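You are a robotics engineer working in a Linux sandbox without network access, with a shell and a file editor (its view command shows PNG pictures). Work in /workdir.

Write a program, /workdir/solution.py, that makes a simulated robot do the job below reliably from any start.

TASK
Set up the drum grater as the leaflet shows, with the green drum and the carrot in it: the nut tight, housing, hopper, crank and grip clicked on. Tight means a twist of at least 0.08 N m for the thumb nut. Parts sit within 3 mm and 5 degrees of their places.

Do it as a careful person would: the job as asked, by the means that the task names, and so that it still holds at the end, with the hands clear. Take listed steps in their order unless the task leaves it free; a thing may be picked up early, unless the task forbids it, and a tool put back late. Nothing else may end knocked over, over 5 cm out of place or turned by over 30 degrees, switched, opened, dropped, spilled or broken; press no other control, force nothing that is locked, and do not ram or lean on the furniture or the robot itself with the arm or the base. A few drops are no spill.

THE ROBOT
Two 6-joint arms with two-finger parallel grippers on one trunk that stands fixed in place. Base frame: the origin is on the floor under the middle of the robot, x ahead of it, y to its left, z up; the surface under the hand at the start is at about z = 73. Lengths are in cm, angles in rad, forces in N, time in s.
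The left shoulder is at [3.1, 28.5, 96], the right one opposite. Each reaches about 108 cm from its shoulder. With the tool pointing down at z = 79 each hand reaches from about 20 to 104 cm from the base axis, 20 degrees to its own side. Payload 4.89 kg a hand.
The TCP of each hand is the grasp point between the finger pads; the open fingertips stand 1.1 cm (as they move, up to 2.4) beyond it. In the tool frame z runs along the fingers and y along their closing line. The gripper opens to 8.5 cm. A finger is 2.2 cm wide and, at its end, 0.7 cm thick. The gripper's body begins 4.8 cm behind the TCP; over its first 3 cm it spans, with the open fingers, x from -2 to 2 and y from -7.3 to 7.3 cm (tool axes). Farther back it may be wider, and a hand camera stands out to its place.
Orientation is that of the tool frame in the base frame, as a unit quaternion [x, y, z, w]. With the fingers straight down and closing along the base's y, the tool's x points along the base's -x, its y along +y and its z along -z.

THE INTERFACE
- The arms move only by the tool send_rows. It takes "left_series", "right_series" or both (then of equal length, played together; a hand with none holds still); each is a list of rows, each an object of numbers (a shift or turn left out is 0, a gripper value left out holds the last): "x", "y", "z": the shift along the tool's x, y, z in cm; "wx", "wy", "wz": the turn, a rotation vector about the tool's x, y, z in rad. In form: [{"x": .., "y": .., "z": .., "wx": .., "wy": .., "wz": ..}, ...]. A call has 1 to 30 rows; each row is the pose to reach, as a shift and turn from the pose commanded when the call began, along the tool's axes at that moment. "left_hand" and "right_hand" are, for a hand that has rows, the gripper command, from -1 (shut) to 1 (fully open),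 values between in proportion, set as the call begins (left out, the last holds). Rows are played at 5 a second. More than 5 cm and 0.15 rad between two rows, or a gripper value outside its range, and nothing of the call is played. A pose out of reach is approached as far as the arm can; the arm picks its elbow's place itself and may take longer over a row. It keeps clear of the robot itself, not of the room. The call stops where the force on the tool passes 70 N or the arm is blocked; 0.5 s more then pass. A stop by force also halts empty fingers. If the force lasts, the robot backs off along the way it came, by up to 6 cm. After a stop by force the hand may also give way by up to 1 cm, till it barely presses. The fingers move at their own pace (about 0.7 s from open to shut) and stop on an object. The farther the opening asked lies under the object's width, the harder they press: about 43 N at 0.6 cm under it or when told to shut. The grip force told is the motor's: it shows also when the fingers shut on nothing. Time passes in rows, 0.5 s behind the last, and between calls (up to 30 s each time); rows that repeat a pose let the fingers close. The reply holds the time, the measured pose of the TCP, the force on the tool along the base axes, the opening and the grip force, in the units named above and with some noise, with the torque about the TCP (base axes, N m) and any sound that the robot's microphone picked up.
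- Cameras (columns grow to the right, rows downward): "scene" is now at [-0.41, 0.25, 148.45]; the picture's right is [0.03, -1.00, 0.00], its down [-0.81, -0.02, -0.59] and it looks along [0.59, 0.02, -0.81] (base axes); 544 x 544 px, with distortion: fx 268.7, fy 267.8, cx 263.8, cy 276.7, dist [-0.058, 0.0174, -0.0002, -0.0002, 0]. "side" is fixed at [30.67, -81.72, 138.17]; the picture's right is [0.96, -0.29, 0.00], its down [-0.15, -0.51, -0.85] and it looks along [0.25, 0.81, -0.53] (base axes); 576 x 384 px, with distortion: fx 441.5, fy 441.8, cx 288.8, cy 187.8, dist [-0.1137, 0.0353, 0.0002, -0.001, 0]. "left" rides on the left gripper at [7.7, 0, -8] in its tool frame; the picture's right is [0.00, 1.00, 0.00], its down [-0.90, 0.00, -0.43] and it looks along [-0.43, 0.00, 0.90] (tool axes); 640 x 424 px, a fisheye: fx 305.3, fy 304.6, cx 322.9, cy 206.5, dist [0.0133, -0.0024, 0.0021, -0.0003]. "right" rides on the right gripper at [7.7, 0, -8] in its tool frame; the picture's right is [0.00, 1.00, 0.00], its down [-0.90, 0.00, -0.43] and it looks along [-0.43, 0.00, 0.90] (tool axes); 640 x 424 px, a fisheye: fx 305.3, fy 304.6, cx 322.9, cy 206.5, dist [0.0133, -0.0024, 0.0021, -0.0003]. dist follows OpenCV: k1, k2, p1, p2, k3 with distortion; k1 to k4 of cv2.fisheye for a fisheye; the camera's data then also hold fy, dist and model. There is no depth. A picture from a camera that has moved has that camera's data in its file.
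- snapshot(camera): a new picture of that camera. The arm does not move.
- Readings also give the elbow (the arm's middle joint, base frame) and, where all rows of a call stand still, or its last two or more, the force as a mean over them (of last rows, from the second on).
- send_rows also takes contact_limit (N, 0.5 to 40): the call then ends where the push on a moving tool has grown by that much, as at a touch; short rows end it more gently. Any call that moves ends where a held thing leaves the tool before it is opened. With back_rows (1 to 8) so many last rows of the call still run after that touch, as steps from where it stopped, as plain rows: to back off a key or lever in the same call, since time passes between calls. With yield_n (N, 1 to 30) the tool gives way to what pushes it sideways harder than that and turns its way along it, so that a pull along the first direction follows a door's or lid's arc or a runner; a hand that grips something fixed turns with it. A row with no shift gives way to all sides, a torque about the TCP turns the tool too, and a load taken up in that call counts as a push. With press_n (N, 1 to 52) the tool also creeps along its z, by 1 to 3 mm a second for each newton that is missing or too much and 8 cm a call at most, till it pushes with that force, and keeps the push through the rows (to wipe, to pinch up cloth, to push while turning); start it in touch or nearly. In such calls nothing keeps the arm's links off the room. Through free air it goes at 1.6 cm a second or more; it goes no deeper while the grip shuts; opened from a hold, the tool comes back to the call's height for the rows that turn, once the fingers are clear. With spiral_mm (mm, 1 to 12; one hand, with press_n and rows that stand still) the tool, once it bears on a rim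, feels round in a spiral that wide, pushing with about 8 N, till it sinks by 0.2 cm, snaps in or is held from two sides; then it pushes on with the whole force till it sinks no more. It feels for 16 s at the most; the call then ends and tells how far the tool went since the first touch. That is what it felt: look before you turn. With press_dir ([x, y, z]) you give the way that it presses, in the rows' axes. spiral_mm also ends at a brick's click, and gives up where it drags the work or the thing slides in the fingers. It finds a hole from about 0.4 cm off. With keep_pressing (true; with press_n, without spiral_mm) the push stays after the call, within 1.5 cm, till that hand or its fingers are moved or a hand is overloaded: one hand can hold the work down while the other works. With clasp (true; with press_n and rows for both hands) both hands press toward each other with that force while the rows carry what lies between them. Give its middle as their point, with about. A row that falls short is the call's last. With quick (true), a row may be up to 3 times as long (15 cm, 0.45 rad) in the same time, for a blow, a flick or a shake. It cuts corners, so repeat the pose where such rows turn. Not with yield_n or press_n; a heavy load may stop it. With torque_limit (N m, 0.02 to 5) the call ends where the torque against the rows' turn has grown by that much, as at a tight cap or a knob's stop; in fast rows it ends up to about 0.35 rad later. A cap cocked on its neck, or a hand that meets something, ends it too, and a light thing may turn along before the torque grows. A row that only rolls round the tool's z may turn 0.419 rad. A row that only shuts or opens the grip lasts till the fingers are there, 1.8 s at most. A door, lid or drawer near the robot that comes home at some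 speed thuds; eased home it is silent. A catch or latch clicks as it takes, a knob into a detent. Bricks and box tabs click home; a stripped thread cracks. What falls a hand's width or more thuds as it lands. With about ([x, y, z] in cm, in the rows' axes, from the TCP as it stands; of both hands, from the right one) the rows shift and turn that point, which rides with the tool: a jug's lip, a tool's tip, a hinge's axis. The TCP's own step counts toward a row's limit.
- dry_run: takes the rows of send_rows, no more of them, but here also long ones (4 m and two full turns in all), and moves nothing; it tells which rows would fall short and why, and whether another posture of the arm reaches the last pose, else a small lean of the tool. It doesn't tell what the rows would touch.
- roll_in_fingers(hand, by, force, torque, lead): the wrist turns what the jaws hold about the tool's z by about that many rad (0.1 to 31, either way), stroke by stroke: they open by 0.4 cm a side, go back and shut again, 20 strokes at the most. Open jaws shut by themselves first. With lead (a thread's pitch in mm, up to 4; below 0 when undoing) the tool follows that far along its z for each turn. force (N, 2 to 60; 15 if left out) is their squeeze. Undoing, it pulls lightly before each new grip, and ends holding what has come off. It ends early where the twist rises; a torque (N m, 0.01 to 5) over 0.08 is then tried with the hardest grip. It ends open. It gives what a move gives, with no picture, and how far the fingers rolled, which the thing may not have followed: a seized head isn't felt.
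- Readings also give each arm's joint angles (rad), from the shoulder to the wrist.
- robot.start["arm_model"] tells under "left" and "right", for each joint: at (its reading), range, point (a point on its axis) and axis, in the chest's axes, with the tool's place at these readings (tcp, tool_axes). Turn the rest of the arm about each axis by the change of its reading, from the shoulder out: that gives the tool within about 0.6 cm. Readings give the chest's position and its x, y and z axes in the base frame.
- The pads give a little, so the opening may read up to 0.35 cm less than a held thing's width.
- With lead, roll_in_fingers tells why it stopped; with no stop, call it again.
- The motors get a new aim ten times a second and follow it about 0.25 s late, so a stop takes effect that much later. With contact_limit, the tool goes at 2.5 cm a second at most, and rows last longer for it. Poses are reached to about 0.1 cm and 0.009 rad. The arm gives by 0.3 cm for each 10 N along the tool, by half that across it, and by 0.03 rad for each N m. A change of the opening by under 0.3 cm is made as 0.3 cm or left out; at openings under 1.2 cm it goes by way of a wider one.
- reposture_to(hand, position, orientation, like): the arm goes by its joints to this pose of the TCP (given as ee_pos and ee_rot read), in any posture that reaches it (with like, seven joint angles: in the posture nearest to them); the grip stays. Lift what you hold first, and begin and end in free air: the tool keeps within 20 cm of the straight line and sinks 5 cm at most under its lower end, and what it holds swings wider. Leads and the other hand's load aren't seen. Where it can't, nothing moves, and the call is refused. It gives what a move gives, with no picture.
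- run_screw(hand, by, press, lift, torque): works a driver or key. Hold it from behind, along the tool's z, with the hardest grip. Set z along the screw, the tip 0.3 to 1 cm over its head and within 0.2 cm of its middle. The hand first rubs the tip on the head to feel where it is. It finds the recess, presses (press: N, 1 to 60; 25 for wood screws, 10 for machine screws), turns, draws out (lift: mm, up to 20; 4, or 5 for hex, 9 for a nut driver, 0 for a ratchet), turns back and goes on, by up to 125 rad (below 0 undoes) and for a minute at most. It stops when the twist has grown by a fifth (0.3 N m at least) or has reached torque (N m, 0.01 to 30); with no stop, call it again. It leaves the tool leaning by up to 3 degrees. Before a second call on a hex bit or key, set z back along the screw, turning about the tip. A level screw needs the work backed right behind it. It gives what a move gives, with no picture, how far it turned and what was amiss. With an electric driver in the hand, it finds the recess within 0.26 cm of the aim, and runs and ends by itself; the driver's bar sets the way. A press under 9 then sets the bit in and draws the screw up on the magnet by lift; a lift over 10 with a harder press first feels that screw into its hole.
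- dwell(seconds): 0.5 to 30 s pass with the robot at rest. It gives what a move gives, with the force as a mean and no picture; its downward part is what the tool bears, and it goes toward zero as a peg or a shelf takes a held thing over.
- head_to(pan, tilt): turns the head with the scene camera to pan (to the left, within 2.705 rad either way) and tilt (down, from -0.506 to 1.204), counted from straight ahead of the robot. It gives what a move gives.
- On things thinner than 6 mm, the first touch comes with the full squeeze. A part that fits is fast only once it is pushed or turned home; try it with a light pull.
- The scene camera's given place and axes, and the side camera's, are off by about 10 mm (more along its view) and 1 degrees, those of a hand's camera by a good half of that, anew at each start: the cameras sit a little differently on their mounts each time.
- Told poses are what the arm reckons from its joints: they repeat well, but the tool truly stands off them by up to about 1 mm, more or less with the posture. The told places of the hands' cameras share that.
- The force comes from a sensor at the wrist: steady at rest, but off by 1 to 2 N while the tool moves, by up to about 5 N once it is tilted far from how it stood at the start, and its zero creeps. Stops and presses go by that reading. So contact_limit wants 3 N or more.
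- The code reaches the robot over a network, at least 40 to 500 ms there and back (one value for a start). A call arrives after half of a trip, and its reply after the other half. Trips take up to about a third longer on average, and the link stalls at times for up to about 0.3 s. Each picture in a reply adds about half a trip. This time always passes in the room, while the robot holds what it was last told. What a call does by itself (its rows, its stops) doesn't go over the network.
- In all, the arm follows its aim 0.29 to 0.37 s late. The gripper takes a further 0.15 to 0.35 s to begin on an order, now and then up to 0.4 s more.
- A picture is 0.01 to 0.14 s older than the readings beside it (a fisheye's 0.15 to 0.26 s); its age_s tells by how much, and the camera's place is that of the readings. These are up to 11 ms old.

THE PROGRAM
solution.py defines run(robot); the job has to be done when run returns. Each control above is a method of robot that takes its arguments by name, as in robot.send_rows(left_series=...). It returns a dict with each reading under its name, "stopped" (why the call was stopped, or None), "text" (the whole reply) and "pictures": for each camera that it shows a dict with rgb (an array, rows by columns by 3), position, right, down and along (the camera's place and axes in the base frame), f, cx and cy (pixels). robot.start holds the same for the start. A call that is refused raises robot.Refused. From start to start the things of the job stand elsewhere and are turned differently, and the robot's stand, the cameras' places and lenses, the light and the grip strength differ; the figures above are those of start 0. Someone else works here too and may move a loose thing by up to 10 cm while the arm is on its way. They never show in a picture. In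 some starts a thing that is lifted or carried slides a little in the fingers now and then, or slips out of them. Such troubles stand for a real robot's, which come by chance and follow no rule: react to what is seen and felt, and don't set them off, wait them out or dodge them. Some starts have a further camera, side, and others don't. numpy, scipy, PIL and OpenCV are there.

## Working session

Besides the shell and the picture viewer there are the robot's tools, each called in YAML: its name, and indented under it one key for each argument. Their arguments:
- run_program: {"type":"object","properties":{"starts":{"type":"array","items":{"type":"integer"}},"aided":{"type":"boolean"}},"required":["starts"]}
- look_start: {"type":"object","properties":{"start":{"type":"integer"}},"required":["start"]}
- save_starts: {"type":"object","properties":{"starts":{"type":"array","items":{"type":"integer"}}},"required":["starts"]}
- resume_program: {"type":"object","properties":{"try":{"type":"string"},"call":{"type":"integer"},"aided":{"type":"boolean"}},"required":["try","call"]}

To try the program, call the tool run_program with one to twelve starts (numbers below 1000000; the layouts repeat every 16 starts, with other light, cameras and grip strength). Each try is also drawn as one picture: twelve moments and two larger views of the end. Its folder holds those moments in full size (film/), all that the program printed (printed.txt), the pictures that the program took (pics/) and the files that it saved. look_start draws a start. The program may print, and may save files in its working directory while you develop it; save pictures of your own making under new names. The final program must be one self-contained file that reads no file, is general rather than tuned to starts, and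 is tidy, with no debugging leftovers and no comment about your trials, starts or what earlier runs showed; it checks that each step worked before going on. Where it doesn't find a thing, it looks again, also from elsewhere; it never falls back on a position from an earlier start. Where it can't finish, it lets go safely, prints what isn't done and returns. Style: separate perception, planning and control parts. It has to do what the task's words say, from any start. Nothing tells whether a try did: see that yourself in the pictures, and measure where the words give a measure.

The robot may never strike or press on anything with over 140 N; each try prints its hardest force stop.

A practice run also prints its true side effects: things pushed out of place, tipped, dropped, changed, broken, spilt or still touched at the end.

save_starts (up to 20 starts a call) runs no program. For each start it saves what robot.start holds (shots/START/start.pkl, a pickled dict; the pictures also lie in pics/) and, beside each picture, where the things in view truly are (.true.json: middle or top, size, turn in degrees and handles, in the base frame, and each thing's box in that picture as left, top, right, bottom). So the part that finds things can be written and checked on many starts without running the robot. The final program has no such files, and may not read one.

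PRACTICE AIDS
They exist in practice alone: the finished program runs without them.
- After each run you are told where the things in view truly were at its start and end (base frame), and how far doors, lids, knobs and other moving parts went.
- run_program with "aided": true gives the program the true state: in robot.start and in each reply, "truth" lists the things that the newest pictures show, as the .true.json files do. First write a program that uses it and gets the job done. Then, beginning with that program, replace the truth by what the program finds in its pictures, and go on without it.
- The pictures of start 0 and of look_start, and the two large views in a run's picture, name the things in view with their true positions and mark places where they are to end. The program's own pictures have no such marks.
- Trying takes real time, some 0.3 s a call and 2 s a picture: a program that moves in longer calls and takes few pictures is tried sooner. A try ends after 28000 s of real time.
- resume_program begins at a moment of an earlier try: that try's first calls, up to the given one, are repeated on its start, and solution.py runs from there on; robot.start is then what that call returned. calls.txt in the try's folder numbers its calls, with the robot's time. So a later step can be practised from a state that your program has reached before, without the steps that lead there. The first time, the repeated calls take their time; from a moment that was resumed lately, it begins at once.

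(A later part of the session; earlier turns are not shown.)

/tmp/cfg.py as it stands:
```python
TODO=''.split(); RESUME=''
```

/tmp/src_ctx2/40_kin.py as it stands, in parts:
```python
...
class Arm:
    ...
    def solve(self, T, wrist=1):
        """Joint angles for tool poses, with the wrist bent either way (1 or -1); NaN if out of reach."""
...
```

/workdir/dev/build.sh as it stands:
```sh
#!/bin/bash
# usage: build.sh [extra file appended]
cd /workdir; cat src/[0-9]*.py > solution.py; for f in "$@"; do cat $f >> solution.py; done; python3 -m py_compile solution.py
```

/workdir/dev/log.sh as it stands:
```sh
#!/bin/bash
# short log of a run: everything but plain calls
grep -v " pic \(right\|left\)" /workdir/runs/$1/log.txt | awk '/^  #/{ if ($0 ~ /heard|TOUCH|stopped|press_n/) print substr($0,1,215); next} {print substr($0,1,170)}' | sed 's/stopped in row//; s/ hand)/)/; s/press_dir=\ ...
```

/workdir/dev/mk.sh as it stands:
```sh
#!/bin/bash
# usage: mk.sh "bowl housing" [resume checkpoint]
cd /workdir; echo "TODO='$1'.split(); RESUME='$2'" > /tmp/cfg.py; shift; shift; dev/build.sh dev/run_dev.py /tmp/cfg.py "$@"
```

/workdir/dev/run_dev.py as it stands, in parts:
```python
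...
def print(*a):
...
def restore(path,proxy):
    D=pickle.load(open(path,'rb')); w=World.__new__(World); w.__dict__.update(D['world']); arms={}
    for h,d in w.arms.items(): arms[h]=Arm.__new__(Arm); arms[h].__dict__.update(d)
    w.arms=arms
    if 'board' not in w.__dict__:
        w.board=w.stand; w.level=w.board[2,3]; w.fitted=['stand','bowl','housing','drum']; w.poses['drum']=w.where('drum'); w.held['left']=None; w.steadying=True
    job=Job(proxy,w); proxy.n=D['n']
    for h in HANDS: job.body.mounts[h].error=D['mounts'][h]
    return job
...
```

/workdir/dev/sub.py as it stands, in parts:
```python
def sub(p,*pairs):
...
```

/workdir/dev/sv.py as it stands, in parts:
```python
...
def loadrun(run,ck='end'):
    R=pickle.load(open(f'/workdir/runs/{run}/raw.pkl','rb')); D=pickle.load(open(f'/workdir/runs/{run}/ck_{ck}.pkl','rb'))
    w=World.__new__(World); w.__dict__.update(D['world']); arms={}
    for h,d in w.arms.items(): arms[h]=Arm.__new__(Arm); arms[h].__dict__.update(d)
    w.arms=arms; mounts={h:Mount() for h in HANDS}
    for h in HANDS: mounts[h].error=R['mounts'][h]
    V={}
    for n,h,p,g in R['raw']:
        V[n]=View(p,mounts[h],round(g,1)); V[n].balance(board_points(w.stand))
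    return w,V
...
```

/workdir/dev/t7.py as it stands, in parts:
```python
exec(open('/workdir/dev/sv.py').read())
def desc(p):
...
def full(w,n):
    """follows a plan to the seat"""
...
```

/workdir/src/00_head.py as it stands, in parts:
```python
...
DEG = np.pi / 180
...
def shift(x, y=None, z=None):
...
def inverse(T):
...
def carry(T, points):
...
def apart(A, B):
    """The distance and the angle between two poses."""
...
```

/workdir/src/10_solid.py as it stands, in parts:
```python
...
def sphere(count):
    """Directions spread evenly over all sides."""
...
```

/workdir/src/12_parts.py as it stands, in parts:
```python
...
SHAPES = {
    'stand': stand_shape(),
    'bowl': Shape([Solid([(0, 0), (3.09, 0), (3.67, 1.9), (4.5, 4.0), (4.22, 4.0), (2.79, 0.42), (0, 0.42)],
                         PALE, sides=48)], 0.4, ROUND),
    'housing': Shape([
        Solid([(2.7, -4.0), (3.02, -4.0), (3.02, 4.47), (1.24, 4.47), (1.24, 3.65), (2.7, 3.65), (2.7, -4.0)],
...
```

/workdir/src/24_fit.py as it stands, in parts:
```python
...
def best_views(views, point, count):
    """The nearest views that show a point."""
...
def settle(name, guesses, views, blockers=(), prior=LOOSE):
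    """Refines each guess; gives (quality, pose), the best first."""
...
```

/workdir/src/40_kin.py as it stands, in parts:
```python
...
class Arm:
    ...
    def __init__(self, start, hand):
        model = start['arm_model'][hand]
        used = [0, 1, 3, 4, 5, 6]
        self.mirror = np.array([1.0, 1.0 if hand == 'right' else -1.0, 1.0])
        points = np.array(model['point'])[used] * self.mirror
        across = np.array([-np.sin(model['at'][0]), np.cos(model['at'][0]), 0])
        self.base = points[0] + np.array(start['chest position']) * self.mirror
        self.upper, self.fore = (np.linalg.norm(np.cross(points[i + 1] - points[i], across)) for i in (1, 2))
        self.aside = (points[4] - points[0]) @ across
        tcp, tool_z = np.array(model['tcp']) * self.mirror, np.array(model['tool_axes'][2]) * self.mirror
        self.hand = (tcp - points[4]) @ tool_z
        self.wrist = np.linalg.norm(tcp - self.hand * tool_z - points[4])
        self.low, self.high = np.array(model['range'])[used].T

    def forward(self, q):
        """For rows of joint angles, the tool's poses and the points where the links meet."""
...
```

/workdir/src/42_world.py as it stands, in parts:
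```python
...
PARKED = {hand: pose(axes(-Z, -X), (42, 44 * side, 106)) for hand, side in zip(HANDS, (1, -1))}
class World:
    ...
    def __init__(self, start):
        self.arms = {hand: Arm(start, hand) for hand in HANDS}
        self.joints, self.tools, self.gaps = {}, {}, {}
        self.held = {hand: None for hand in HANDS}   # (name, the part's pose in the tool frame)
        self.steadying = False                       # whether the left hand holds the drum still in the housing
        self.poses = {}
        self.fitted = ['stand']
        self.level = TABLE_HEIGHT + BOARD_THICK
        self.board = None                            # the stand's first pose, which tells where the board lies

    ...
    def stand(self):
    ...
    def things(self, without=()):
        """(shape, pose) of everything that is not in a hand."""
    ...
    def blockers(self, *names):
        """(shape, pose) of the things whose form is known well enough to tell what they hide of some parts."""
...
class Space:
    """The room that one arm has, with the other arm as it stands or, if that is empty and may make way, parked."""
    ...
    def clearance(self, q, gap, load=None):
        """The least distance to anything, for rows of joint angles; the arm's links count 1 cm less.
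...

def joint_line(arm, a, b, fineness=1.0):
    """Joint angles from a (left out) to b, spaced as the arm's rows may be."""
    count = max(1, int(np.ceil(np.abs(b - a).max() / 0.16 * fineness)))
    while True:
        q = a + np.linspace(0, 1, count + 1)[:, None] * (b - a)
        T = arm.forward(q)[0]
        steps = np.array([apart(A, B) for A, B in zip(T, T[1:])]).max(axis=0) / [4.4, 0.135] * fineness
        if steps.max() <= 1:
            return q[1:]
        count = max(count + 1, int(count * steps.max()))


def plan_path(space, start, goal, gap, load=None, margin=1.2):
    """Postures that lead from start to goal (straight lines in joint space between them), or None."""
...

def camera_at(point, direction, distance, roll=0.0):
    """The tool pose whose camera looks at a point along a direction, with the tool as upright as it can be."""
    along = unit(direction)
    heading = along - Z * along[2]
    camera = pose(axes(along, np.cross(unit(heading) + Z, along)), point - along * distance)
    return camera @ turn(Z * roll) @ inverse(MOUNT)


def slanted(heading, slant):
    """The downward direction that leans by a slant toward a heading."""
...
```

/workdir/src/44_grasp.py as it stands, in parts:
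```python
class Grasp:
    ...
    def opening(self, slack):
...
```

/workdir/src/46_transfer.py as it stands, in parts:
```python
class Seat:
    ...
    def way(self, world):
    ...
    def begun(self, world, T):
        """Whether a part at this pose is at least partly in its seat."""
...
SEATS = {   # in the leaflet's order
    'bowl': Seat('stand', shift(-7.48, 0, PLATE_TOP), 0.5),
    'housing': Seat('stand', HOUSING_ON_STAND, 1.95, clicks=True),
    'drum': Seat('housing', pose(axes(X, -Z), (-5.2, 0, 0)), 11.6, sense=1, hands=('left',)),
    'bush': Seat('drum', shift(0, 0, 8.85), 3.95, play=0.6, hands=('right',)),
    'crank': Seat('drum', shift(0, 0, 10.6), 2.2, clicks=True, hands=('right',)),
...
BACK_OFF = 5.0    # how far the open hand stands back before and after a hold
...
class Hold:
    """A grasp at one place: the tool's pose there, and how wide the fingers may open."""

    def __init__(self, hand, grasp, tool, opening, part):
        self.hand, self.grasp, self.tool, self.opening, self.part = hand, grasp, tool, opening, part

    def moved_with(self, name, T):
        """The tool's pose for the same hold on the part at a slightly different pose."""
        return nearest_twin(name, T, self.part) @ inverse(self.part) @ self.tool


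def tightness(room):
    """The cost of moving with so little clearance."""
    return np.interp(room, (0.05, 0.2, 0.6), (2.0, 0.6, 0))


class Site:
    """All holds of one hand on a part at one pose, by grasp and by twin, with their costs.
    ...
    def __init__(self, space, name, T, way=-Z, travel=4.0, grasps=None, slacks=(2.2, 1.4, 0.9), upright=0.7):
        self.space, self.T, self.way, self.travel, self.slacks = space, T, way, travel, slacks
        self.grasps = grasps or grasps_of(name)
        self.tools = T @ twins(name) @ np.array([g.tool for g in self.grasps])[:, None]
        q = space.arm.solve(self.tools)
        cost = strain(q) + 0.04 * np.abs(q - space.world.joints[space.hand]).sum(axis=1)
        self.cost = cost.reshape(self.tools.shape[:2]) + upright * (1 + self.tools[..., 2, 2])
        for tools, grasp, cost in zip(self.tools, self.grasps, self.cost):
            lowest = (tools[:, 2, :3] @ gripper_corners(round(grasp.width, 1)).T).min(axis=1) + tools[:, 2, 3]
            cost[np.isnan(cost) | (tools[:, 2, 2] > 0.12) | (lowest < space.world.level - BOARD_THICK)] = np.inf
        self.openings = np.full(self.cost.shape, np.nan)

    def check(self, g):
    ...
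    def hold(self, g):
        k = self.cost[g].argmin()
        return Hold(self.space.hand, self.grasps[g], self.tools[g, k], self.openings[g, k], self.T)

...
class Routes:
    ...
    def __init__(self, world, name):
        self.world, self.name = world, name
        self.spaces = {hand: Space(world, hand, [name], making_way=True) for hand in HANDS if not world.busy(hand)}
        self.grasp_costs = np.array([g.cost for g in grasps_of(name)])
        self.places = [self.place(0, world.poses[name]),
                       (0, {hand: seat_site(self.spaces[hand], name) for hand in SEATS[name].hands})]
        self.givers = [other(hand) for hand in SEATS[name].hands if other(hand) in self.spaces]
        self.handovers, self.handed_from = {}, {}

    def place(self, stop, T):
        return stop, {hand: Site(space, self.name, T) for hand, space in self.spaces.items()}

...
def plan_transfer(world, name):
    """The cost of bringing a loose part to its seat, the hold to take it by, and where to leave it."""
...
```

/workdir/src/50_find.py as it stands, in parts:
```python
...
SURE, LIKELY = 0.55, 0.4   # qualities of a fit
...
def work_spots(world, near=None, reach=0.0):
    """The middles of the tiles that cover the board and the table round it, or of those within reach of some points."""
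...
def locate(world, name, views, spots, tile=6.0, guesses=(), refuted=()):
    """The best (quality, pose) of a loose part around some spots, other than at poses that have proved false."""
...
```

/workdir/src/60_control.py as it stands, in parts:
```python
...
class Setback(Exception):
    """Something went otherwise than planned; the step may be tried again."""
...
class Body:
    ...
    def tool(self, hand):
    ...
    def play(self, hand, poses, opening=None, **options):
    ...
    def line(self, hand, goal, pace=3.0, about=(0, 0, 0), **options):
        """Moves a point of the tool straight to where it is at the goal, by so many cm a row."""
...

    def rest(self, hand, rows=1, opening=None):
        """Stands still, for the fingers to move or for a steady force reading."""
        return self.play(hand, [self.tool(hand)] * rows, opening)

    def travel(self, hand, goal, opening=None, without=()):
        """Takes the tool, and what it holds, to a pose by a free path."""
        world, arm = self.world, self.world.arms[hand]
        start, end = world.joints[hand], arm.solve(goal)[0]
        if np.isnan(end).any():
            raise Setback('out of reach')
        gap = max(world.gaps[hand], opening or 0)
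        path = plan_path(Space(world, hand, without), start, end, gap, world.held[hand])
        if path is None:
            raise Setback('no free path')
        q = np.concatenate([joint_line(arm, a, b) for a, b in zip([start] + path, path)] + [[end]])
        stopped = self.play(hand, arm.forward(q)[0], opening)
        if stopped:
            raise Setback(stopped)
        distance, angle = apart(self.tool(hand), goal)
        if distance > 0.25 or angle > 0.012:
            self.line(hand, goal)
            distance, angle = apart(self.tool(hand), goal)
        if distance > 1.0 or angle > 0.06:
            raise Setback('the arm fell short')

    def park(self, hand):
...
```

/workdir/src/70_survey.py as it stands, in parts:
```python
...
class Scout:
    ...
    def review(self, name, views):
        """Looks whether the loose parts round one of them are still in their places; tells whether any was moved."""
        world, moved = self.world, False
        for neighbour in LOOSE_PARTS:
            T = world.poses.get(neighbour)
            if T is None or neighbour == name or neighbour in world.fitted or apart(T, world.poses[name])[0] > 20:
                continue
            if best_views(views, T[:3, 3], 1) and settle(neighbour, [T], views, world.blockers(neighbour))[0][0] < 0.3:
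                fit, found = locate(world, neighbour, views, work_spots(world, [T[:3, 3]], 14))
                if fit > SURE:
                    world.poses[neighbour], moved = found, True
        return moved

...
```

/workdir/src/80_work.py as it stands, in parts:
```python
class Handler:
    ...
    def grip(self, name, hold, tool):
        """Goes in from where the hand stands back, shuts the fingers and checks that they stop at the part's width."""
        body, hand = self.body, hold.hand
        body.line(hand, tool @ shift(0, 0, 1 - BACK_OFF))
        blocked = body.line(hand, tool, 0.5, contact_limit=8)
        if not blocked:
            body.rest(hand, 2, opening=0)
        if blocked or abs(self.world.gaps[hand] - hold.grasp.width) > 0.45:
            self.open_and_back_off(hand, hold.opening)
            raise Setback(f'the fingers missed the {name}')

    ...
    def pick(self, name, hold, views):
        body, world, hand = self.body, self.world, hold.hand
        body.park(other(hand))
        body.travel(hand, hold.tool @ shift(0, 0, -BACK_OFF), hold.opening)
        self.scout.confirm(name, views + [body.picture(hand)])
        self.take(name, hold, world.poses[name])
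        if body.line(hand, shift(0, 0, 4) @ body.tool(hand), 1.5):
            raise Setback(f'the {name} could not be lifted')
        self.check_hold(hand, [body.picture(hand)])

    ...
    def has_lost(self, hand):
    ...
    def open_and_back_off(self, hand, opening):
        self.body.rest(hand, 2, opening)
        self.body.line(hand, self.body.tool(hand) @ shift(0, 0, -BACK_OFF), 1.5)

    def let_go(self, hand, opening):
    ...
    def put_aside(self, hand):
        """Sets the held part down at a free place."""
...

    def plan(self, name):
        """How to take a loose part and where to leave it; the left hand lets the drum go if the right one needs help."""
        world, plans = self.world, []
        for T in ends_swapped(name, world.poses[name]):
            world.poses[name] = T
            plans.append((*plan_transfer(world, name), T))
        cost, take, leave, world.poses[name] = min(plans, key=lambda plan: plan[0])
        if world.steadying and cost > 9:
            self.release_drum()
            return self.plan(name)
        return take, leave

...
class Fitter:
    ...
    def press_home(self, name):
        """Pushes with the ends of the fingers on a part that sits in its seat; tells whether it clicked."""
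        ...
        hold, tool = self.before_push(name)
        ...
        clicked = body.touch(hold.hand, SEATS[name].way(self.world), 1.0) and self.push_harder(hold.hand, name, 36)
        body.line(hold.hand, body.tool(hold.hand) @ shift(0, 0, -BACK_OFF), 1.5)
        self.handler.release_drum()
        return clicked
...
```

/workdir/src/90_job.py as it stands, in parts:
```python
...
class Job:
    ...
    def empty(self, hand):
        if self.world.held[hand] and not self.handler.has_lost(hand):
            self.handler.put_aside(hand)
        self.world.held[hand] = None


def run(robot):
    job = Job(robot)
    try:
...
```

View /tmp/o.png

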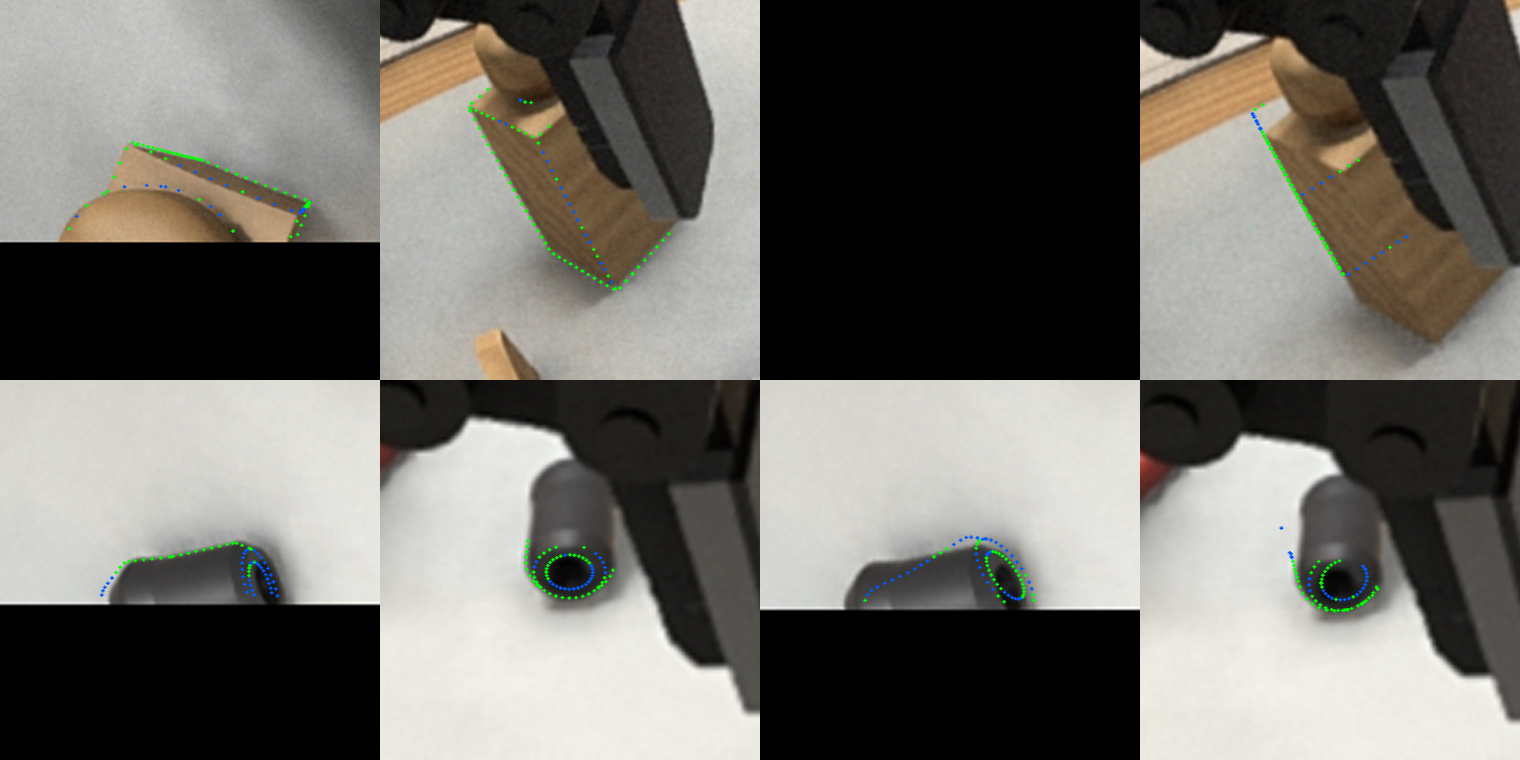

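```bash
cd /workdir
cat > /tmp/e.py <<'EOF'
exec(open('/workdir/dev/sub.py').read())
sub('src/40_kin.py',("        self.low, self.high = np.array(model['range'])[used].T\n",
"        self.low, self.high = np.array(model['range'])[used].T\n        self.high[4] = 2.5   # bent farther, the hand may meet the forearm\n"))
sub('src/42_world.py',("        self.fitted = ['stand']\n","        self.fitted = ['stand']\n        self.balked = []                             # (hand, tool pose) that a hand has failed to reach or to grip at\n"),
("""def camera_at(""",'''def roomiest_way(space, tool, gap, load):
    """The pose a few cm from a cramped one that the tool best moves straight to."""
    ways = np.array([[shift(d * direction) @ tool for d in (1, 2, 3, 4)] for direction in sphere(50) if direction[2] > -0.1])
    room = space.clearance(space.arm.solve(ways), gap, load).reshape(len(ways), -1)
    return ways[room.sum(axis=1).argmax(), -1]


def lifting_way(world, name):
    """The direction in which a loose part is taken off its place: straight up, unless something hangs over it."""
    skin = carry(world.poses[name], SHAPES[name].skin)
    tree = cKDTree(np.concatenate([carry(T, shape.skin) for shape, T in world.things([name])]))

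    def cost(way):
        room = tree.query(skin[::1 + len(skin) // 400] + np.arange(1, 4.5, 0.5)[:, None, None] * way, distance_upper_bound=1)[0].min()
        return tightness(room - 0.1) + 0.5 * (1 - way[2])

    return min([Z] + [-slanted(heading * DEG, slant * DEG) for slant in (30, 55, 75) for heading in range(0, 360, 45)], key=cost)


def camera_at('''),
("""def joint_line(""",'''def tightness(room):
    """The cost of moving with so little clearance."""
    return np.interp(room, (0.05, 0.2, 0.6), (2.0, 0.6, 0))


def joint_line('''))
sub('src/46_transfer.py',('''def tightness(room):
    """The cost of moving with so little clearance."""
    return np.interp(room, (0.05, 0.2, 0.6), (2.0, 0.6, 0))


''',''),
('''    """A grasp at one place: the tool's pose there, and how wide the fingers may open."""

    def __init__(self, hand, grasp, tool, opening, part):
        self.hand, self.grasp, self.tool, self.opening, self.part = hand, grasp, tool, opening, part
''','''    """A grasp at one place: the tool's pose there, how wide the fingers may open, and the way that leads the part there."""

    def __init__(self, hand, grasp, tool, opening, part, way=-Z):
        self.hand, self.grasp, self.tool, self.opening, self.part, self.way = hand, grasp, tool, opening, part, way
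'''),
("self.openings[g, k], self.T)","self.openings[g, k], self.T, self.way)"),
("""        self.openings = np.full(self.cost.shape, np.nan)
""","""        for hand, tool in space.world.balked:
            near = np.linalg.norm(self.tools[..., :3, 3] - tool[:3, 3], axis=2) < BACK_OFF + 2
            self.cost += 1.5 * (hand == space.hand) * near * (np.sum(self.tools[..., :3, :3] * tool[:3, :3], axis=(2, 3)) > 2.85)
        self.openings = np.full(self.cost.shape, np.nan)
"""),
("self.places = [self.place(0, world.poses[name]),","self.places = [self.place(0, world.poses[name], -lifting_way(world, name)),"),
("""    def place(self, stop, T):
        return stop, {hand: Site(space, self.name, T) for""","""    def place(self, stop, T, way=-Z):
        return stop, {hand: Site(space, self.name, T, way) for"""))
sub('src/60_control.py',
("""        start, end = world.joints[hand], arm.solve(goal)[0]
        if np.isnan(end).any():
            raise Setback('out of reach')
        gap = max(world.gaps[hand], opening or 0)
        path = plan_path(Space(world, hand, without), start, end, gap, world.held[hand])
        if path is None:
            raise Setback('no free path')
        q = np.concatenate([joint_line(arm, a, b) for a, b in zip([start] + path, path)] + [[end]])
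""","""        end = arm.solve(goal)[0]
        if np.isnan(end).any():
            raise Setback('out of reach')
        space, gap, load = Space(world, hand, without), max(world.gaps[hand], opening or 0), world.held[hand]
        path = plan_path(space, world.joints[hand], end, gap, load)
        if path is None and space.clearance(world.joints[hand], gap, load)[0] < 0.6:
            self.line(hand, roomiest_way(space, self.tool(hand), world.gaps[hand], load), 0.5, contact_limit=6)
            path = plan_path(space, world.joints[hand], end, gap, load)
        if path is None:
            world.balked.append((hand, goal))
            raise Setback('no free path')
        q = np.concatenate([joint_line(arm, a, b) for a, b in zip([world.joints[hand]] + path, path)] + [[end]])
"""),
("""            raise Setback('the arm fell short')
""","""            world.balked.append((hand, goal))
            raise Setback('the arm fell short')
"""),
("""    def rest(self, hand, rows=1, opening=None):
        \"\"\"Stands still, for the fingers to move or for a steady force reading.\"\"\"
        return self.play(hand, [self.tool(hand)] * rows, opening)
""","""    def back_off(self, hand, distance):
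        \"\"\"Draws an empty hand back along its fingers.\"\"\"
        goal = self.tool(hand) @ shift(0, 0, -distance)
        if 'left the tool' in (self.line(hand, goal, 1.5) or ''):
            self.line(hand, goal, 1.5)

    def rest(self, hand, rows=1, opening=None, **options):
        \"\"\"Stands still, for the fingers to move or for a steady force reading.\"\"\"
        return self.play(hand, [self.tool(hand)] * rows, opening, **options)
"""))
sub('src/70_survey.py',
("""            if best_views(views, T[:3, 3], 1) and settle(neighbour, [T], views, world.blockers(neighbour))[0][0] < 0.3:
                fit, found = locate(world, neighbour, views, work_spots(world, [T[:3, 3]], 14))
                if fit > SURE:
""","""            centre = SHAPES[neighbour].centre
            if best_views(views, carry(T, centre), 1) and settle(neighbour, [T], views, world.blockers(neighbour))[0][0] < 0.25:
                fit, found = locate(world, neighbour, views, work_spots(world, [T[:3, 3]], 14))
                if fit > SURE and len(best_views(views, carry(found, centre), 2)) == 2:
"""))
sub('src/80_work.py',
("""        \"\"\"Goes in from where the hand stands back, shuts the fingers and checks that they stop at the part's width.\"\"\"
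""","""        \"\"\"Goes in from where the hand stands back, shuts the fingers and checks that they stop at the part's width.

        On a part that sits in its seat the hand gives way as they shut, so that it leaves the stand unloaded.\"\"\"
"""),
("""        blocked = body.line(hand, tool, 0.5, contact_limit=8)
        if not blocked:
            body.rest(hand, 2, opening=0)
        if blocked or abs(self.world.gaps[hand] - hold.grasp.width) > 0.45:
""","""        blocked = body.line(hand, tool, 0.5, contact_limit=8) or apart(body.tool(hand), tool)[0] > 0.4
        if not blocked and SEATS[name].begun(self.world, hold.part):
            body.rest(hand, 10, opening=0, yield_n=2)
        elif not blocked:
            body.rest(hand, 2, opening=0)
        if blocked or abs(self.world.gaps[hand] - hold.grasp.width) > 0.45:
            self.world.balked.append((hand, tool))
"""),
("""        if body.line(hand, shift(0, 0, 4) @ body.tool(hand), 1.5):
            raise Setback(f'the {name} could not be lifted')
""","""        taken_at = body.tool(hand)
        if body.line(hand, shift(-4 * hold.way) @ taken_at, 0.5, contact_limit=7):
            if not self.has_lost(hand):
                body.line(hand, taken_at, 0.3, contact_limit=5)
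                self.let_go(hand, hold.opening)
            raise Setback(f'the {name} could not be lifted')
"""),
("""        self.body.line(hand, self.body.tool(hand) @ shift(0, 0, -BACK_OFF), 1.5)
""","""        self.body.back_off(hand, BACK_OFF)
"""),
("""        body.line(hold.hand, body.tool(hold.hand) @ shift(0, 0, -BACK_OFF), 1.5)
""","""        body.back_off(hold.hand, BACK_OFF)
"""),
("""    def plan(self, name):
""","""    def lower(self, hand):
        \"\"\"Lets the held part down where the hand is, until it touches, and lets it go.\"\"\"
        self.body.line(hand, shift(0, 0, -40) @ self.body.tool(hand), 0.5, contact_limit=4)
        self.let_go(hand, self.grasps[hand].opening(1.0))

    def plan(self, name):
"""))
sub('src/90_job.py',
("""            self.handler.put_aside(hand)
        self.world.held[hand] = None
""","""            try:
                self.handler.put_aside(hand)
            except Setback:
                self.handler.lower(hand)
        self.world.held[hand] = None
"""))
sub('dev/sv.py',("    w.arms=arms; mounts=","    for a in arms.values(): a.high[4]=2.5\n    w.__dict__.setdefault('balked',[]); w.arms=arms; mounts="))
sub('dev/run_dev.py',("    w.arms=arms\n","    w.arms=arms; w.__dict__.setdefault('balked',[])\n"))
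EOF
python3 /tmp/e.py; cat dev/t11.py; export OPENBLAS_NUM_THREADS=1; (for s in 5 0 1 2 3 4 6; do python3 dev/t7.py $s; done > /tmp/p1.txt 2>&1 &) ; for s in 8 11 12 13 14 15; do python3 dev/t7.py $s; done > /tmp/p2.txt 2>&1; sleep 45; cat /tmp/p1.txt /tmp/p2.txt
```

```text
__name__='x'
exec(open('/workdir/dev/t7.py').read())
for s in map(int,sys.argv[1:]):
  for n,up in (('housing','drum'),('crank','nut'),('grip','hopper'),('hopper','carrot')):
    w=staged(s,up,True); t=time.time()
    h=push_hold(w,n)
    print(s,n,None if h is None else (h.hand,h.opening,carry(inverse(w.stand),h.tool[:3,3]).round(2),(h.tool[:3,2]@w.stand[:3,:3]).round(2),(h.tool[:3,0]@w.stand[:3,:3]).round(2),w.arms[h.hand].solve(h.tool)[0].round(2)),round(time.time()-t,1))
5 bowl c0.3 l0w0.4>seat 0s | housing c6.6 r30w3.7>other hand l60w4.0 o5.6 c0.8 ang116 4s | drum c0.7 l0w5.8>seat 2s | bush c2.9 r45w3.2>seat 1s | crank (free) c12.4 r0w2.0>down(up[0. 0. 1.]) c8.1 l0w1.0>other hand r90w2.0 o3.6 c1.3 ang90 10s | nut c6.3 r45w2.8>seat [-0.5  0.8] 4s | grip c6.0 r105w2.1>down(up[1. 0. 0.]) c1.6 r60w2.1>seat 5s | hopper c0.5 r30w5.8>seat 0s | carrot c1.7 l0w2.9>seat 7s | pusher c0.5 l0w3.2>seat 1s
0 bowl c0.3 l0w0.4>seat 0s | housing c5.1 r120w4.0>other hand l30w4.0 o5.6 c0.6 ang116 4s | drum c0.8 l0w5.8>seat 2s | bush c2.5 r60w3.2>seat 2s | crank c1.4 r30w2.0>seat 1s | nut c4.2 r15w2.8>seat [-2.2  0.7] 4s | grip c1.8 r60w2.1>seat 1s | hopper c0.1 l15w5.8>seat 0s | carrot c7.5 l180w2.9>other hand r30w2.9 o4.5 c3.0 ang150 18s | pusher c4.8 l90w3.2>other hand r0w3.2 o4.8 c0.8 ang90 3s
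1 bowl c0.3 l0w0.4>seat 0s | housing c4.7 r75w4.0>down(up[ 0.   1.  -0.1]) c0.8 r45w4.0>seat 4s | drum c0.8 l0w5.8>seat 2s | bush c1.7 r0w3.2>seat 4s | crank c1.4 r15w2.0>seat 1s | nut c1.3 r0w2.8>seat [-2.4  3. ] 1s | grip c1.2 r60w2.1>seat 2s | hopper c0.2 l0w5.8>seat 0s | carrot c1.7 l0w2.9>seat 6s | pusher c0.4 l0w3.2>seat 1s
2 bowl c0.3 l0w0.4>seat 0s | housing c5.0 r105w4.0>other hand l0w4.0 o5.6 c0.9 ang105 4s | drum c0.8 l0w5.8>seat 2s | bush c2.1 r15w3.2>seat 3s | crank c1.4 r30w2.0>seat 1s | nut c1.6 r0w2.8>seat [-2.1  3.5] 1s | grip c1.3 r60w2.1>seat 1s | hopper c0.1 l15w5.8>seat 0s | carrot c1.6 l0w2.9>seat 6s | pusher c0.4 l0w3.2>seat 1s
3 bowl c0.3 l0w0.4>seat 0s | housing c1.9 r45w4.0>seat 3s | drum c0.7 l0w5.8>seat 2s | bush c1.4 r0w3.2>seat 3s | crank c1.3 r0w2.0>seat 1s | nut c1.4 r0w2.8>seat [-2.6  3. ] 2s | grip c2.4 r60w2.1>seat 2s | hopper c0.3 r15w5.8>seat 0s | carrot c1.6 l0w2.9>seat 9s | pusher c0.4 l0w2.6>seat 2s
4 bowl c0.3 l0w0.4>seat 0s | housing c5.2 l90w4.0>down(up[ 0.   1.  -0.1]) c1.4 l30w4.0>seat 4s | drum c0.8 l0w5.8>seat 2s | bush c2.9 r45w3.2>seat 3s | crank c1.4 r15w2.0>seat 1s | nut c1.5 r0w2.8>seat [-2.1  3.5] 1s | grip c1.0 r60w2.1>seat 1s | hopper c0.2 r0w5.8>seat 0s | carrot c1.6 l0w2.9>seat 10s | pusher c0.4 l0w3.2>seat 1s
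6 bowl c0.3 r0w0.4>seat 0s | housing c5.0 r105w4.0>other hand l15w4.0 o5.6 c0.9 ang104 4s | drum c0.8 l0w5.8>seat 2s | bush c1.3 r0w3.2>seat 4s | crank c1.2 r0w2.0>seat 1s | nut c3.9 r15w2.8>seat [-1.5  2.6] 5s | grip c1.3 r60w2.1>seat 1s | hopper c0.4 r30w5.8>seat 1s | carrot c8.7 l90w2.9>other hand r0w2.9 o4.5 c2.1 ang90 11s | pusher c0.8 l15w3.2>seat 1s
8 bowl c0.3 l0w0.4>seat 0s | housing c5.0 r90w4.0>other hand l0w4.0 o5.6 c0.9 ang90 4s | drum c0.8 l0w5.8>seat 2s | bush c1.3 r0w3.2>seat 3s | crank c7.2 r0w1.0>down(up[0. 0. 1.]) c1.4 r0w2.0>seat 3s | nut c1.1 r0w2.8>seat [-2.1  3.5] 1s | grip c1.3 r60w2.1>seat 1s | hopper c0.2 l30w5.8>seat 0s | carrot c6.3 r90w2.9>other hand l0w2.9 o4.5 c2.2 ang90 15s | pusher c4.8 l90w3.2>other hand r0w3.2 o4.8 c0.7 ang90 4s
11 bowl c0.3 l0w0.4>seat 0s | housing c6.1 r30w3.7>other hand l60w4.0 o5.6 c0.7 ang116 4s | drum c0.8 l0w5.8>seat 2s | bush c1.9 r0w3.2>seat 3s | crank c1.4 r30w2.0>seat 1s | nut c1.7 r0w2.8>seat [-2.1  3.5] 1s | grip c1.2 r60w2.1>seat 1s | hopper c0.3 r0w5.8>seat 0s | carrot c10.2 r75w2.9>down(up[1. 0. 0.]) c3.6 r30w2.9>seat 12s | pusher c0.8 l15w3.2>seat 2s
12 bowl c0.3 l0w0.4>seat 0s | housing c5.1 r105w4.0>other hand l0w4.0 o5.6 c0.9 ang105 4s | drum c0.8 l0w5.8>seat 3s | bush c1.8 r0w3.2>seat 3s | crank c1.4 r30w2.0>seat 1s | nut c1.5 r0w2.8>seat [-2.1  3.5] 1s | grip c2.2 r60w2.1>seat 1s | hopper c0.1 l0w5.8>seat 0s | carrot c1.6 l0w2.9>seat 6s | pusher c4.9 l90w3.2>other hand r0w3.2 o4.8 c0.8 ang90 4s
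13 bowl c0.3 l0w0.4>seat 0s | housing c5.5 l90w3.7>other hand r0w4.0 o5.6 c0.4 ang90 4s | drum c0.8 l0w5.8>seat 2s | bush c1.6 r0w3.2>seat 3s | crank c1.4 r15w2.0>seat 1s | nut c1.5 r0w2.8>seat [-2.3  3.3] 1s | grip c1.3 r60w2.1>seat 1s | hopper c0.7 r0w5.8>seat 1s | carrot c6.8 l90w2.9>other hand r0w2.9 o4.5 c2.2 ang90 11s | pusher c5.9 l90w3.2>other hand r0w3.2 o4.8 c0.8 ang90 5s
14 bowl c0.3 l0w0.4>seat 0s | housing c5.2 r120w4.0>other hand l30w4.0 o5.6 c0.7 ang116 3s | drum c0.8 l0w5.8>seat 2s | bush (free) c2.7 r15w3.2>seat 6s | crank c1.4 r15w2.0>seat 1s | nut c1.4 r0w2.8>seat [-2.1  3.5] 1s | grip c5.7 r105w2.1>down(up[1. 0. 0.]) c1.2 r60w2.1>seat 4s | hopper c0.3 r0w5.8>seat 0s | carrot c8.6 l180w2.9>other hand r30w2.9 o4.5 c3.0 ang150 8s | pusher c0.6 r0w2.6>seat 1s
15 bowl c0.3 l0w0.4>seat 0s | housing c5.1 r105w4.0>down(up[ 0.   1.  -0.1]) c1.7 r30w4.0>seat 4s | drum c0.7 l0w5.8>seat 2s | bush c1.7 r0w3.2>seat 3s | crank c1.4 r30w2.0>seat 1s | nut c1.6 r0w2.8>seat [-2.1  3.5] 1s | grip c1.3 r60w2.1>seat 2s | hopper c0.3 l15w5.8>seat 0s | carrot c1.6 l0w2.9>seat 8s | pusher c0.3 l0w3.2>seat 1s
```

```bash
cd /workdir; export OPENBLAS_NUM_THREADS=1; python3 dev/t11.py 5 6 > /tmp/p1.txt 2>&1 & cat > /tmp/a.py <<'EOF'
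exec(open('/workdir/dev/sv.py').read())
w,V=loadrun('017_start38','hopper'); w.steadying=False
t=time.time(); print(lifting_way(w,'hopper')@w.stand[:3,:3],time.time()-t, [ (n,(lifting_way(w,n)@w.stand[:3,:3]).round(2)) for n in ('carrot','pusher')])
p=plan_transfer(w,'hopper'); print(p[0],p[1].hand,p[1].grasp.tilt,p[1].way,p[2])
h=p[1]; w.joints[h.hand]=w.arms[h.hand].solve(shift(-4*h.way)@h.tool)[0]; w.poses.pop('hopper'); w.held[h.hand]=('hopper',inverse(h.tool)@h.part)
sp=Space(w,h.hand,making_way=True); print([sp.clearance(w.arms[h.hand].solve(shift(-d*h.way)@h.tool),5.8,w.held[h.hand])[0].round(2) for d in range(5)])
print(plan_path(sp,w.joints[h.hand],w.arms[h.hand].solve(PARKED[h.hand])[0],5.8,w.held[h.hand]))
EOF
python3 /tmp/a.py; wait; cat /tmp/p1.txt
```

```text
[0.966 0.003 0.258] 0.0230405330657959 [('carrot', array([ 0., -0.,  1.])), ('pusher', array([ 0., -0.,  1.]))]
0.3430700945095515 right 30 [ 0.     0.966 -0.259] seat
[np.float64(-0.04), np.float64(0.22), np.float64(0.48), np.float64(0.74), np.float64(1.0)]
[array([-0.436, -0.37 ,  2.08 ,  1.71 ,  1.571, -0.436])]
5 housing ('left', np.float64(2.93), array([ 0. ,  0. , 23.2]), array([-0., -0., -1.]), array([-1., -0., -0.]), array([ 0.34,  0.8 ,  0.88,  1.68,  1.57, -0.45])) 0.0
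5 crank ('right', np.float64(1.25), array([ 8.97, -0.92, 13.12]), array([-0.71,  0.5 , -0.5 ]), array([-0.71, -0.5 ,  0.5 ]), array([0.05, 1.  , 1.03, 1.83, 0.54, 0.38])) 0.0
5 grip ('right', np.float64(6.3), array([ 7.1 , -1.12,  6.45]), array([ 0.  ,  0.87, -0.5 ]), array([0.  , 0.5 , 0.87]), array([0.18, 1.04, 1.54, 3.53, 1.06, 2.8 ])) 0.1
5 hopper ('left', np.float64(4.8), array([-0.48,  0.  , 25.33]), array([-0., -0., -1.]), array([-1., -0., -0.]), array([ 0.33,  0.78,  0.86,  1.64,  1.57, -0.45])) 0.0
6 housing ('right', np.float64(2.93), array([-0. ,  0. , 23.2]), array([ 0., -0., -1.]), array([ 1.,  0., -0.]), array([ 0.24,  0.57,  1.27,  1.84,  1.57, -1.33])) 0.0
6 crank ('right', np.float64(1.25), array([ 9.24,  0.  , 11.9 ]), array([-0.97, -0.  , -0.26]), array([-0.26,  0.  ,  0.97]), array([-0.25,  0.76,  1.61,  1.62,  0.36,  0.8 ])) 0.1
6 grip ('left', np.float64(6.3), array([ 7.1 , -1.12,  6.45]), array([ 0.  ,  0.87, -0.5 ]), array([-0.  ,  0.5 ,  0.87]), array([ 0.77,  1.18,  1.16,  3.23,  2.22, -2.69])) 0.2
6 hopper ('right', np.float64(4.8), array([-0.48, -0.  , 25.33]), array([ 0., -0., -1.]), array([-0., -1., -0.]), array([0.25, 0.56, 1.22, 1.78, 1.57, 0.25])) 0.0
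```

```bash
cd /workdir; dev/mk.sh ""
```

```text
(no output)
```

run_program:
  starts: [54,16]

```text
start 54: the program ran to its end; ended at 1029 s after 459 calls; force stops 0; side effects: none; picture: runs/019_start54/film.png
truly, at the start (base frame, cm): catch bowl middle [84.0, -14.3, 76.2], turned -106.0 degrees; green grating drum middle [64.9, 19.6, 78.2], turned 101.0 degrees; white bush middle [67.0, -46.3, 75.0], turned -167.0 degrees; carrot piece middle [88.9, -4.8, 74.4], turned -89.0 degrees; wooden pusher middle [84.6, 3.0, 78.4], turned 6.0 degrees; grater housing middle [59.4, -10.4, 77.0], turned -66.0 degrees; grater crank middle [66.9, -38.1, 76.4], turned -90.0 degrees; thumb nut middle [51.7, -2.6, 75.1], turned -101.0 degrees; black crank grip middle [59.9, -36.6, 75.3], turned -79.0 degrees; grater hopper middle [70.8, -22.7, 76.0], turned 125.0 degrees; yellow grating drum middle [55.4, 19.6, 78.2], turned 162.0 degrees; grey parts board middle [66.9, -7.0, 74.9], turned -90.0 degrees; grater stand middle [71.4, -7.5, 78.6], turned -90.0 degrees
truly, at the end (base frame, cm): catch bowl middle [71.4, -4.6, 77.8], turned -116.0 degrees; green grating drum middle [71.4, -12.8, 86.3], turned 0.0 degrees; white bush middle [71.4, -16.1, 86.3], turned -180.0 degrees; carrot piece middle [71.6, -11.5, 90.7], turned -145.0 degrees; wooden pusher middle [75.9, 10.9, 78.4], turned -144.0 degrees; grater housing middle [71.4, -11.8, 88.0], turned -90.0 degrees; grater crank middle [71.4, -18.4, 83.2], turned 179.0 degrees; thumb nut middle [71.4, -19.2, 86.3], turned 0.0 degrees; black crank grip middle [71.4, -19.6, 79.9], turned -180.0 degrees; grater hopper middle [71.4, -11.6, 95.3], turned 90.0 degrees; grater stand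 middle [71.4, -7.6, 78.6], turned -90.0 degrees; grey parts board middle [66.9, -7.0, 74.9], turned -90.0 degrees; yellow grating drum middle [55.4, 19.6, 78.2], turned 171.0 degrees; grater leaflet middle [103.4, 13.0, 86.3], turned -91.0 degrees
 poses}, **options)
           ~~~~~~~~~~~~~~~~~~^^^^^^^^^^^^^^^^^^^^^^^^^^
  File "solution.py", line 1701, in play_together
    reply = self.note(self.robot.send_rows(**options))
                      ~~~~~~~~~~~~~~~~~~~~^^^^^^^^^^^
  File "solution.py", line 2676, in call
    if time.time()-T0>CAP: raise TimeoutError('cap')
                           ^^^^^^^^^^^^^^^^^^^^^^^^^
TimeoutError: cap

real 2606 cpu 115

start 16: the program ran to its end; ended at 603 s after 255 calls; force stops 0; side effects: none; picture: runs/019_start16/film.png
truly, at the start (base frame, cm): catch bowl middle [50.6, 2.4, 76.2], turned -76.0 degrees; green grating drum middle [59.9, 29.6, 78.2], turned 115.0 degrees; white bush middle [43.0, 13.4, 74.3], turned -90.0 degrees; carrot piece middle [78.4, 16.6, 76.0], turned 140.0 degrees; wooden pusher middle [85.4, 26.5, 74.6], turned -107.0 degrees; grater housing middle [74.1, -22.9, 77.0], turned 135.0 degrees; grater crank middle [61.9, -28.1, 76.4], turned -90.0 degrees; thumb nut middle [53.7, 16.4, 75.1], turned 59.0 degrees; black crank grip middle [75.2, -36.8, 75.3], turned 151.0 degrees; grater hopper middle [54.4, -32.5, 76.0], turned -125.0 degrees; yellow grating drum middle [50.4, 29.6, 78.2], turned 168.0 degrees; grater stand middle [66.4, 2.5, 78.6], turned -90.0 degrees; grey parts board middle [61.9, 3.0, 74.9], turned -90.0 degrees
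truly, at the end (base frame, cm): catch bowl middle [66.5, 5.4, 77.8], turned -93.0 degrees; green grating drum middle [66.4, -2.7, 86.3], turned 1.0 degrees; white bush middle [68.1, 21.3, 75.0], turned 86.0 degrees; carrot piece middle [78.4, 16.6, 76.0], turned 140.0 degrees; wooden pusher middle [85.4, 26.5, 74.6], turned -107.0 degrees; grater housing middle [66.4, -1.8, 88.0], turned -90.0 degrees; grater crank middle [61.9, -28.1, 76.4], turned -90.0 degrees; thumb nut middle [53.7, 16.4, 75.1], turned 59.0 degrees; black crank grip middle [75.2, -36.8, 75.3], turned 151.0 degrees; grater hopper middle [54.4, -32.5, 76.0], turned -125.0 degrees; yellow grating drum middle [50.4, 29.6, 78.2], turned 171.0 degrees
real 1355 cpu 112
```

```bash
cd /workdir; for r in 019_start54 019_start16; do echo $r; awk '/^  #[0-9]+ t/{t=$2} /^==/{print $0, t}' runs/$r/log.txt; done; dev/log.sh 019_start16 | grep -v "fitted housing\|stand stand" | cut -c1-200 | sed -n '/== bush/,$p' | head -70
```

```text
019_start54
== bowl after call 36 real 109 cpu 35 t59
== housing after call 61 real 187 cpu 37 t134
== drum after call 155 real 488 cpu 49 t346
== bush after call 182 real 578 cpu 55 t407
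== crank after call 208 real 698 cpu 60 t460
== nut after call 244 real 980 cpu 64 t532
== grip after call 314 real 1781 cpu 72 t709
== hopper after call 364 real 2159 cpu 79 t822
== carrot after call 391 real 2272 cpu 82 t873
== pusher after call 429 real 2475 cpu 104 t968
019_start16
== bowl after call 36 real 101 cpu 33 t57
== housing after call 61 real 177 cpu 35 t130
== drum after call 106 real 315 cpu 41 t220
== bush after call 133 real 405 cpu 46 t281
== end after call 255 real 1353 cpu 110 t603
== bush after call 133 real 405 cpu 46
 examine bush im38 q 0.76 moved [ 0. 0.04 -0.03] [-0.7 -0.2 -0.3] at [-15.41 -22.72 -0.4 ]
 confirm bush im40 q 0.86 moved [-0. -0. -0.] [-0.2 -0. -0. ] at [-15.41 -22.72 -0.4 ]
 held bush im41 q 0.70 moved [-0.06 -0.01 -0.01] [-0.2 0.1 0.1] at [-15.56 -22.73 3.59]
 picked bush right tilt 60 w 3.180 open 5.380
 #145 t309 l4 press_n=4 F [-1.8 -0.3 -0.8] M [ 0.05 -0.09 0.03] gap 5.640 P [-5.92 -0.02 12.76] LF [-1.8 -0.3 -0.8] [ 0.05 -0.09 0.03] LP [-5.92 -0.02 12.76] 
bush: no free path
 #147 t313 l4 press_n=4 F [-4.2 -0.8 -1.8] M [ 0.05 -0.14 0.07] gap 5.640 P [-5.92 -0.02 12.77] LF [-4.2 -0.8 -1.8] [ 0.05 -0.14 0.07] LP [-5.92 -0.02 12.77] 
bush: no free path
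 held bush im42 q 0.70 moved [-0.05 -0. 0. ] [0.1 0.1 0. ] at [-23.33 1.75 3.98]
 #153 t329 r16 cl=4 F [1. 0.6 2.5] M [-0.21 0.1 0.16] gap 3.210 P [-23.31 0.24 2.85] LF [-1.5 -0.4 -0.4] [ 0.09 -0.08 0.03] LP [-5.91 -0. 12.79] 14 (right): TOUCH 
bush: the bush was moved
 HUNTED bush [-23.336 1.745 -0.029] [ 0.004 -0.002 1. ]
 examine bush im43 q 0.86 moved [-0. -0.04 -0.03] [-0.2 0.1 0. ] at [-23.34 1.7 -0.06]
bush: no free path
bush: the bush was moved
 HUNTED bush [-23.497 1.919 -0.294] [0.023 0.015 1. ]
 examine bush im45 q 0.87 moved [ 0.15 -0.2 0.21] [-1.3 -0.9 0. ] at [-23.33 1.7 -0.09]
 confirm bush im46 q 0.79 moved [-0.01 -0.02 0.03] [ 0. 0. -0.] at [-23.34 1.68 -0.06]
 held bush im47 q 0.67 moved [-0.01 0.01 0.05] [0.2 0.1 0. ] at [-23.27 1.7 3.98]
 picked bush right tilt 45 w 3.180 open 5.380
 #187 t431 l4 press_n=4 F [-3.8 -0.8 -0.1] M [ 0.03 -0.13 0.04] gap 5.640 P [-5.91 0.01 12.76] LF [-3.8 -0.8 -0.1] [ 0.03 -0.13 0.04] LP [-5.91 0.01 12.76] 
bush: no free path
 held bush im48 q 0.68 moved [ 0. -0. -0.03] [ 0.1 -0. -0. ] at [-23.39 1.76 4.06]
 #192 t441 r16 cl=4 F [1. 1.7 1.3] M [-0.19 0.1 0.19] gap 3.210 P [-22.78 0.94 3.18] LF [-1.3 -0. -0.2] [ 0.01 -0.11 0.02] LP [-5.92 0.02 12.74] 14 (right): TOUCH 
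bush: the bush was moved
 HUNTED bush [-23.377 1.925 -0.161] [0.019 0.009 1. ]
 examine bush im49 q 0.85 moved [ 0.12 -0.13 0.08] [-0.9 -0.8 0. ] at [-23.25 1.78 -0.08]
 confirm bush im51 q 0.83 moved [0. 0. 0.01] [ 0. -0. -0.] at [-23.24 1.78 -0.07]
 held bush im52 q 0.71 moved [-0.02 0.01 0. ] [ 0.2 0.1 -0. ] at [-23.23 1.78 3.91]
 picked bush right tilt 60 w 3.180 open 5.380
 #215 t502 l4 press_n=4 F [-3.8 -1.1 0. ] M [ 0.05 -0.1 0.02] gap 5.640 P [-5.91 0.02 12.73] LF [-3.8 -1.1 0. ] [ 0.05 -0.1 0.02] LP [-5.91 0.02 12.73] 
bush: no free path
 held bush im53 q 0.70 moved [ 0. -0.02 -0.01] [-0. -0. 0.] at [-23.38 1.75 4.01]
 #220 t511 r15 cl=4 F [0.1 1. 1.6] M [-0.16 0.01 0.05] gap 3.150 P [-23.31 0.23 2.93] LF [-0.3 -0.3 -0.1] [0.04 0. 0.02] LP [-5.9 0.03 12.73] 13 (right): TOUCH 
bush: the bush was moved
 HUNTED bush [-23.317 1.75 0.047] [ 0.004 -0.005 1. ]
 examine bush im54 q 0.86 moved [-0.05 0.02 -0.13] [-0.3 0.2 0. ] at [-23.37 1.77 -0.09]
 confirm bush im56 q 0.82 moved [0. 0. 0.] [ 0. 0. -0.] at [-23.37 1.77 -0.08]
 held bush im57 q 0.71 moved [-0.01 0. 0. ] [ 0.3 0. -0. ] at [-23.39 1.78 3.94]
 picked bush right tilt 60 w 3.180 open 5.380
 #244 t576 l4 press_n=4 F [-3.5 -1.2 0. ] M [ 0.05 -0.15 0.03] gap 5.640 P [-5.9 0.03 12.72] LF [-3.5 -1.2 0. ] [ 0.05 -0.15 0.03] LP [-5.9 0.03 12.72] 
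bush: no free path
Stopped: the bush could not be fitted.
 held bush im58 q 0.73 moved [ 0.02 -0.01 -0.01] [-0. -0. 0.] at [-23.33 1.76 4.1 ]
 #248 t584 r15 cl=4 F [-0.1 0.6 1.9] M [-0.15 -0. 0.02] gap 3.210 P [-23.3 0.26 2.79] LF [-1.4 -0.1 0. ] [ 0.03 -0.14 0.01] LP [-5.89 0.03 12.72] 13 (right): TOUCH 
Not done: bush, crank, nut, grip, hopper, carrot, pusher.
== end after call 255 real 1353 cpu 110
```

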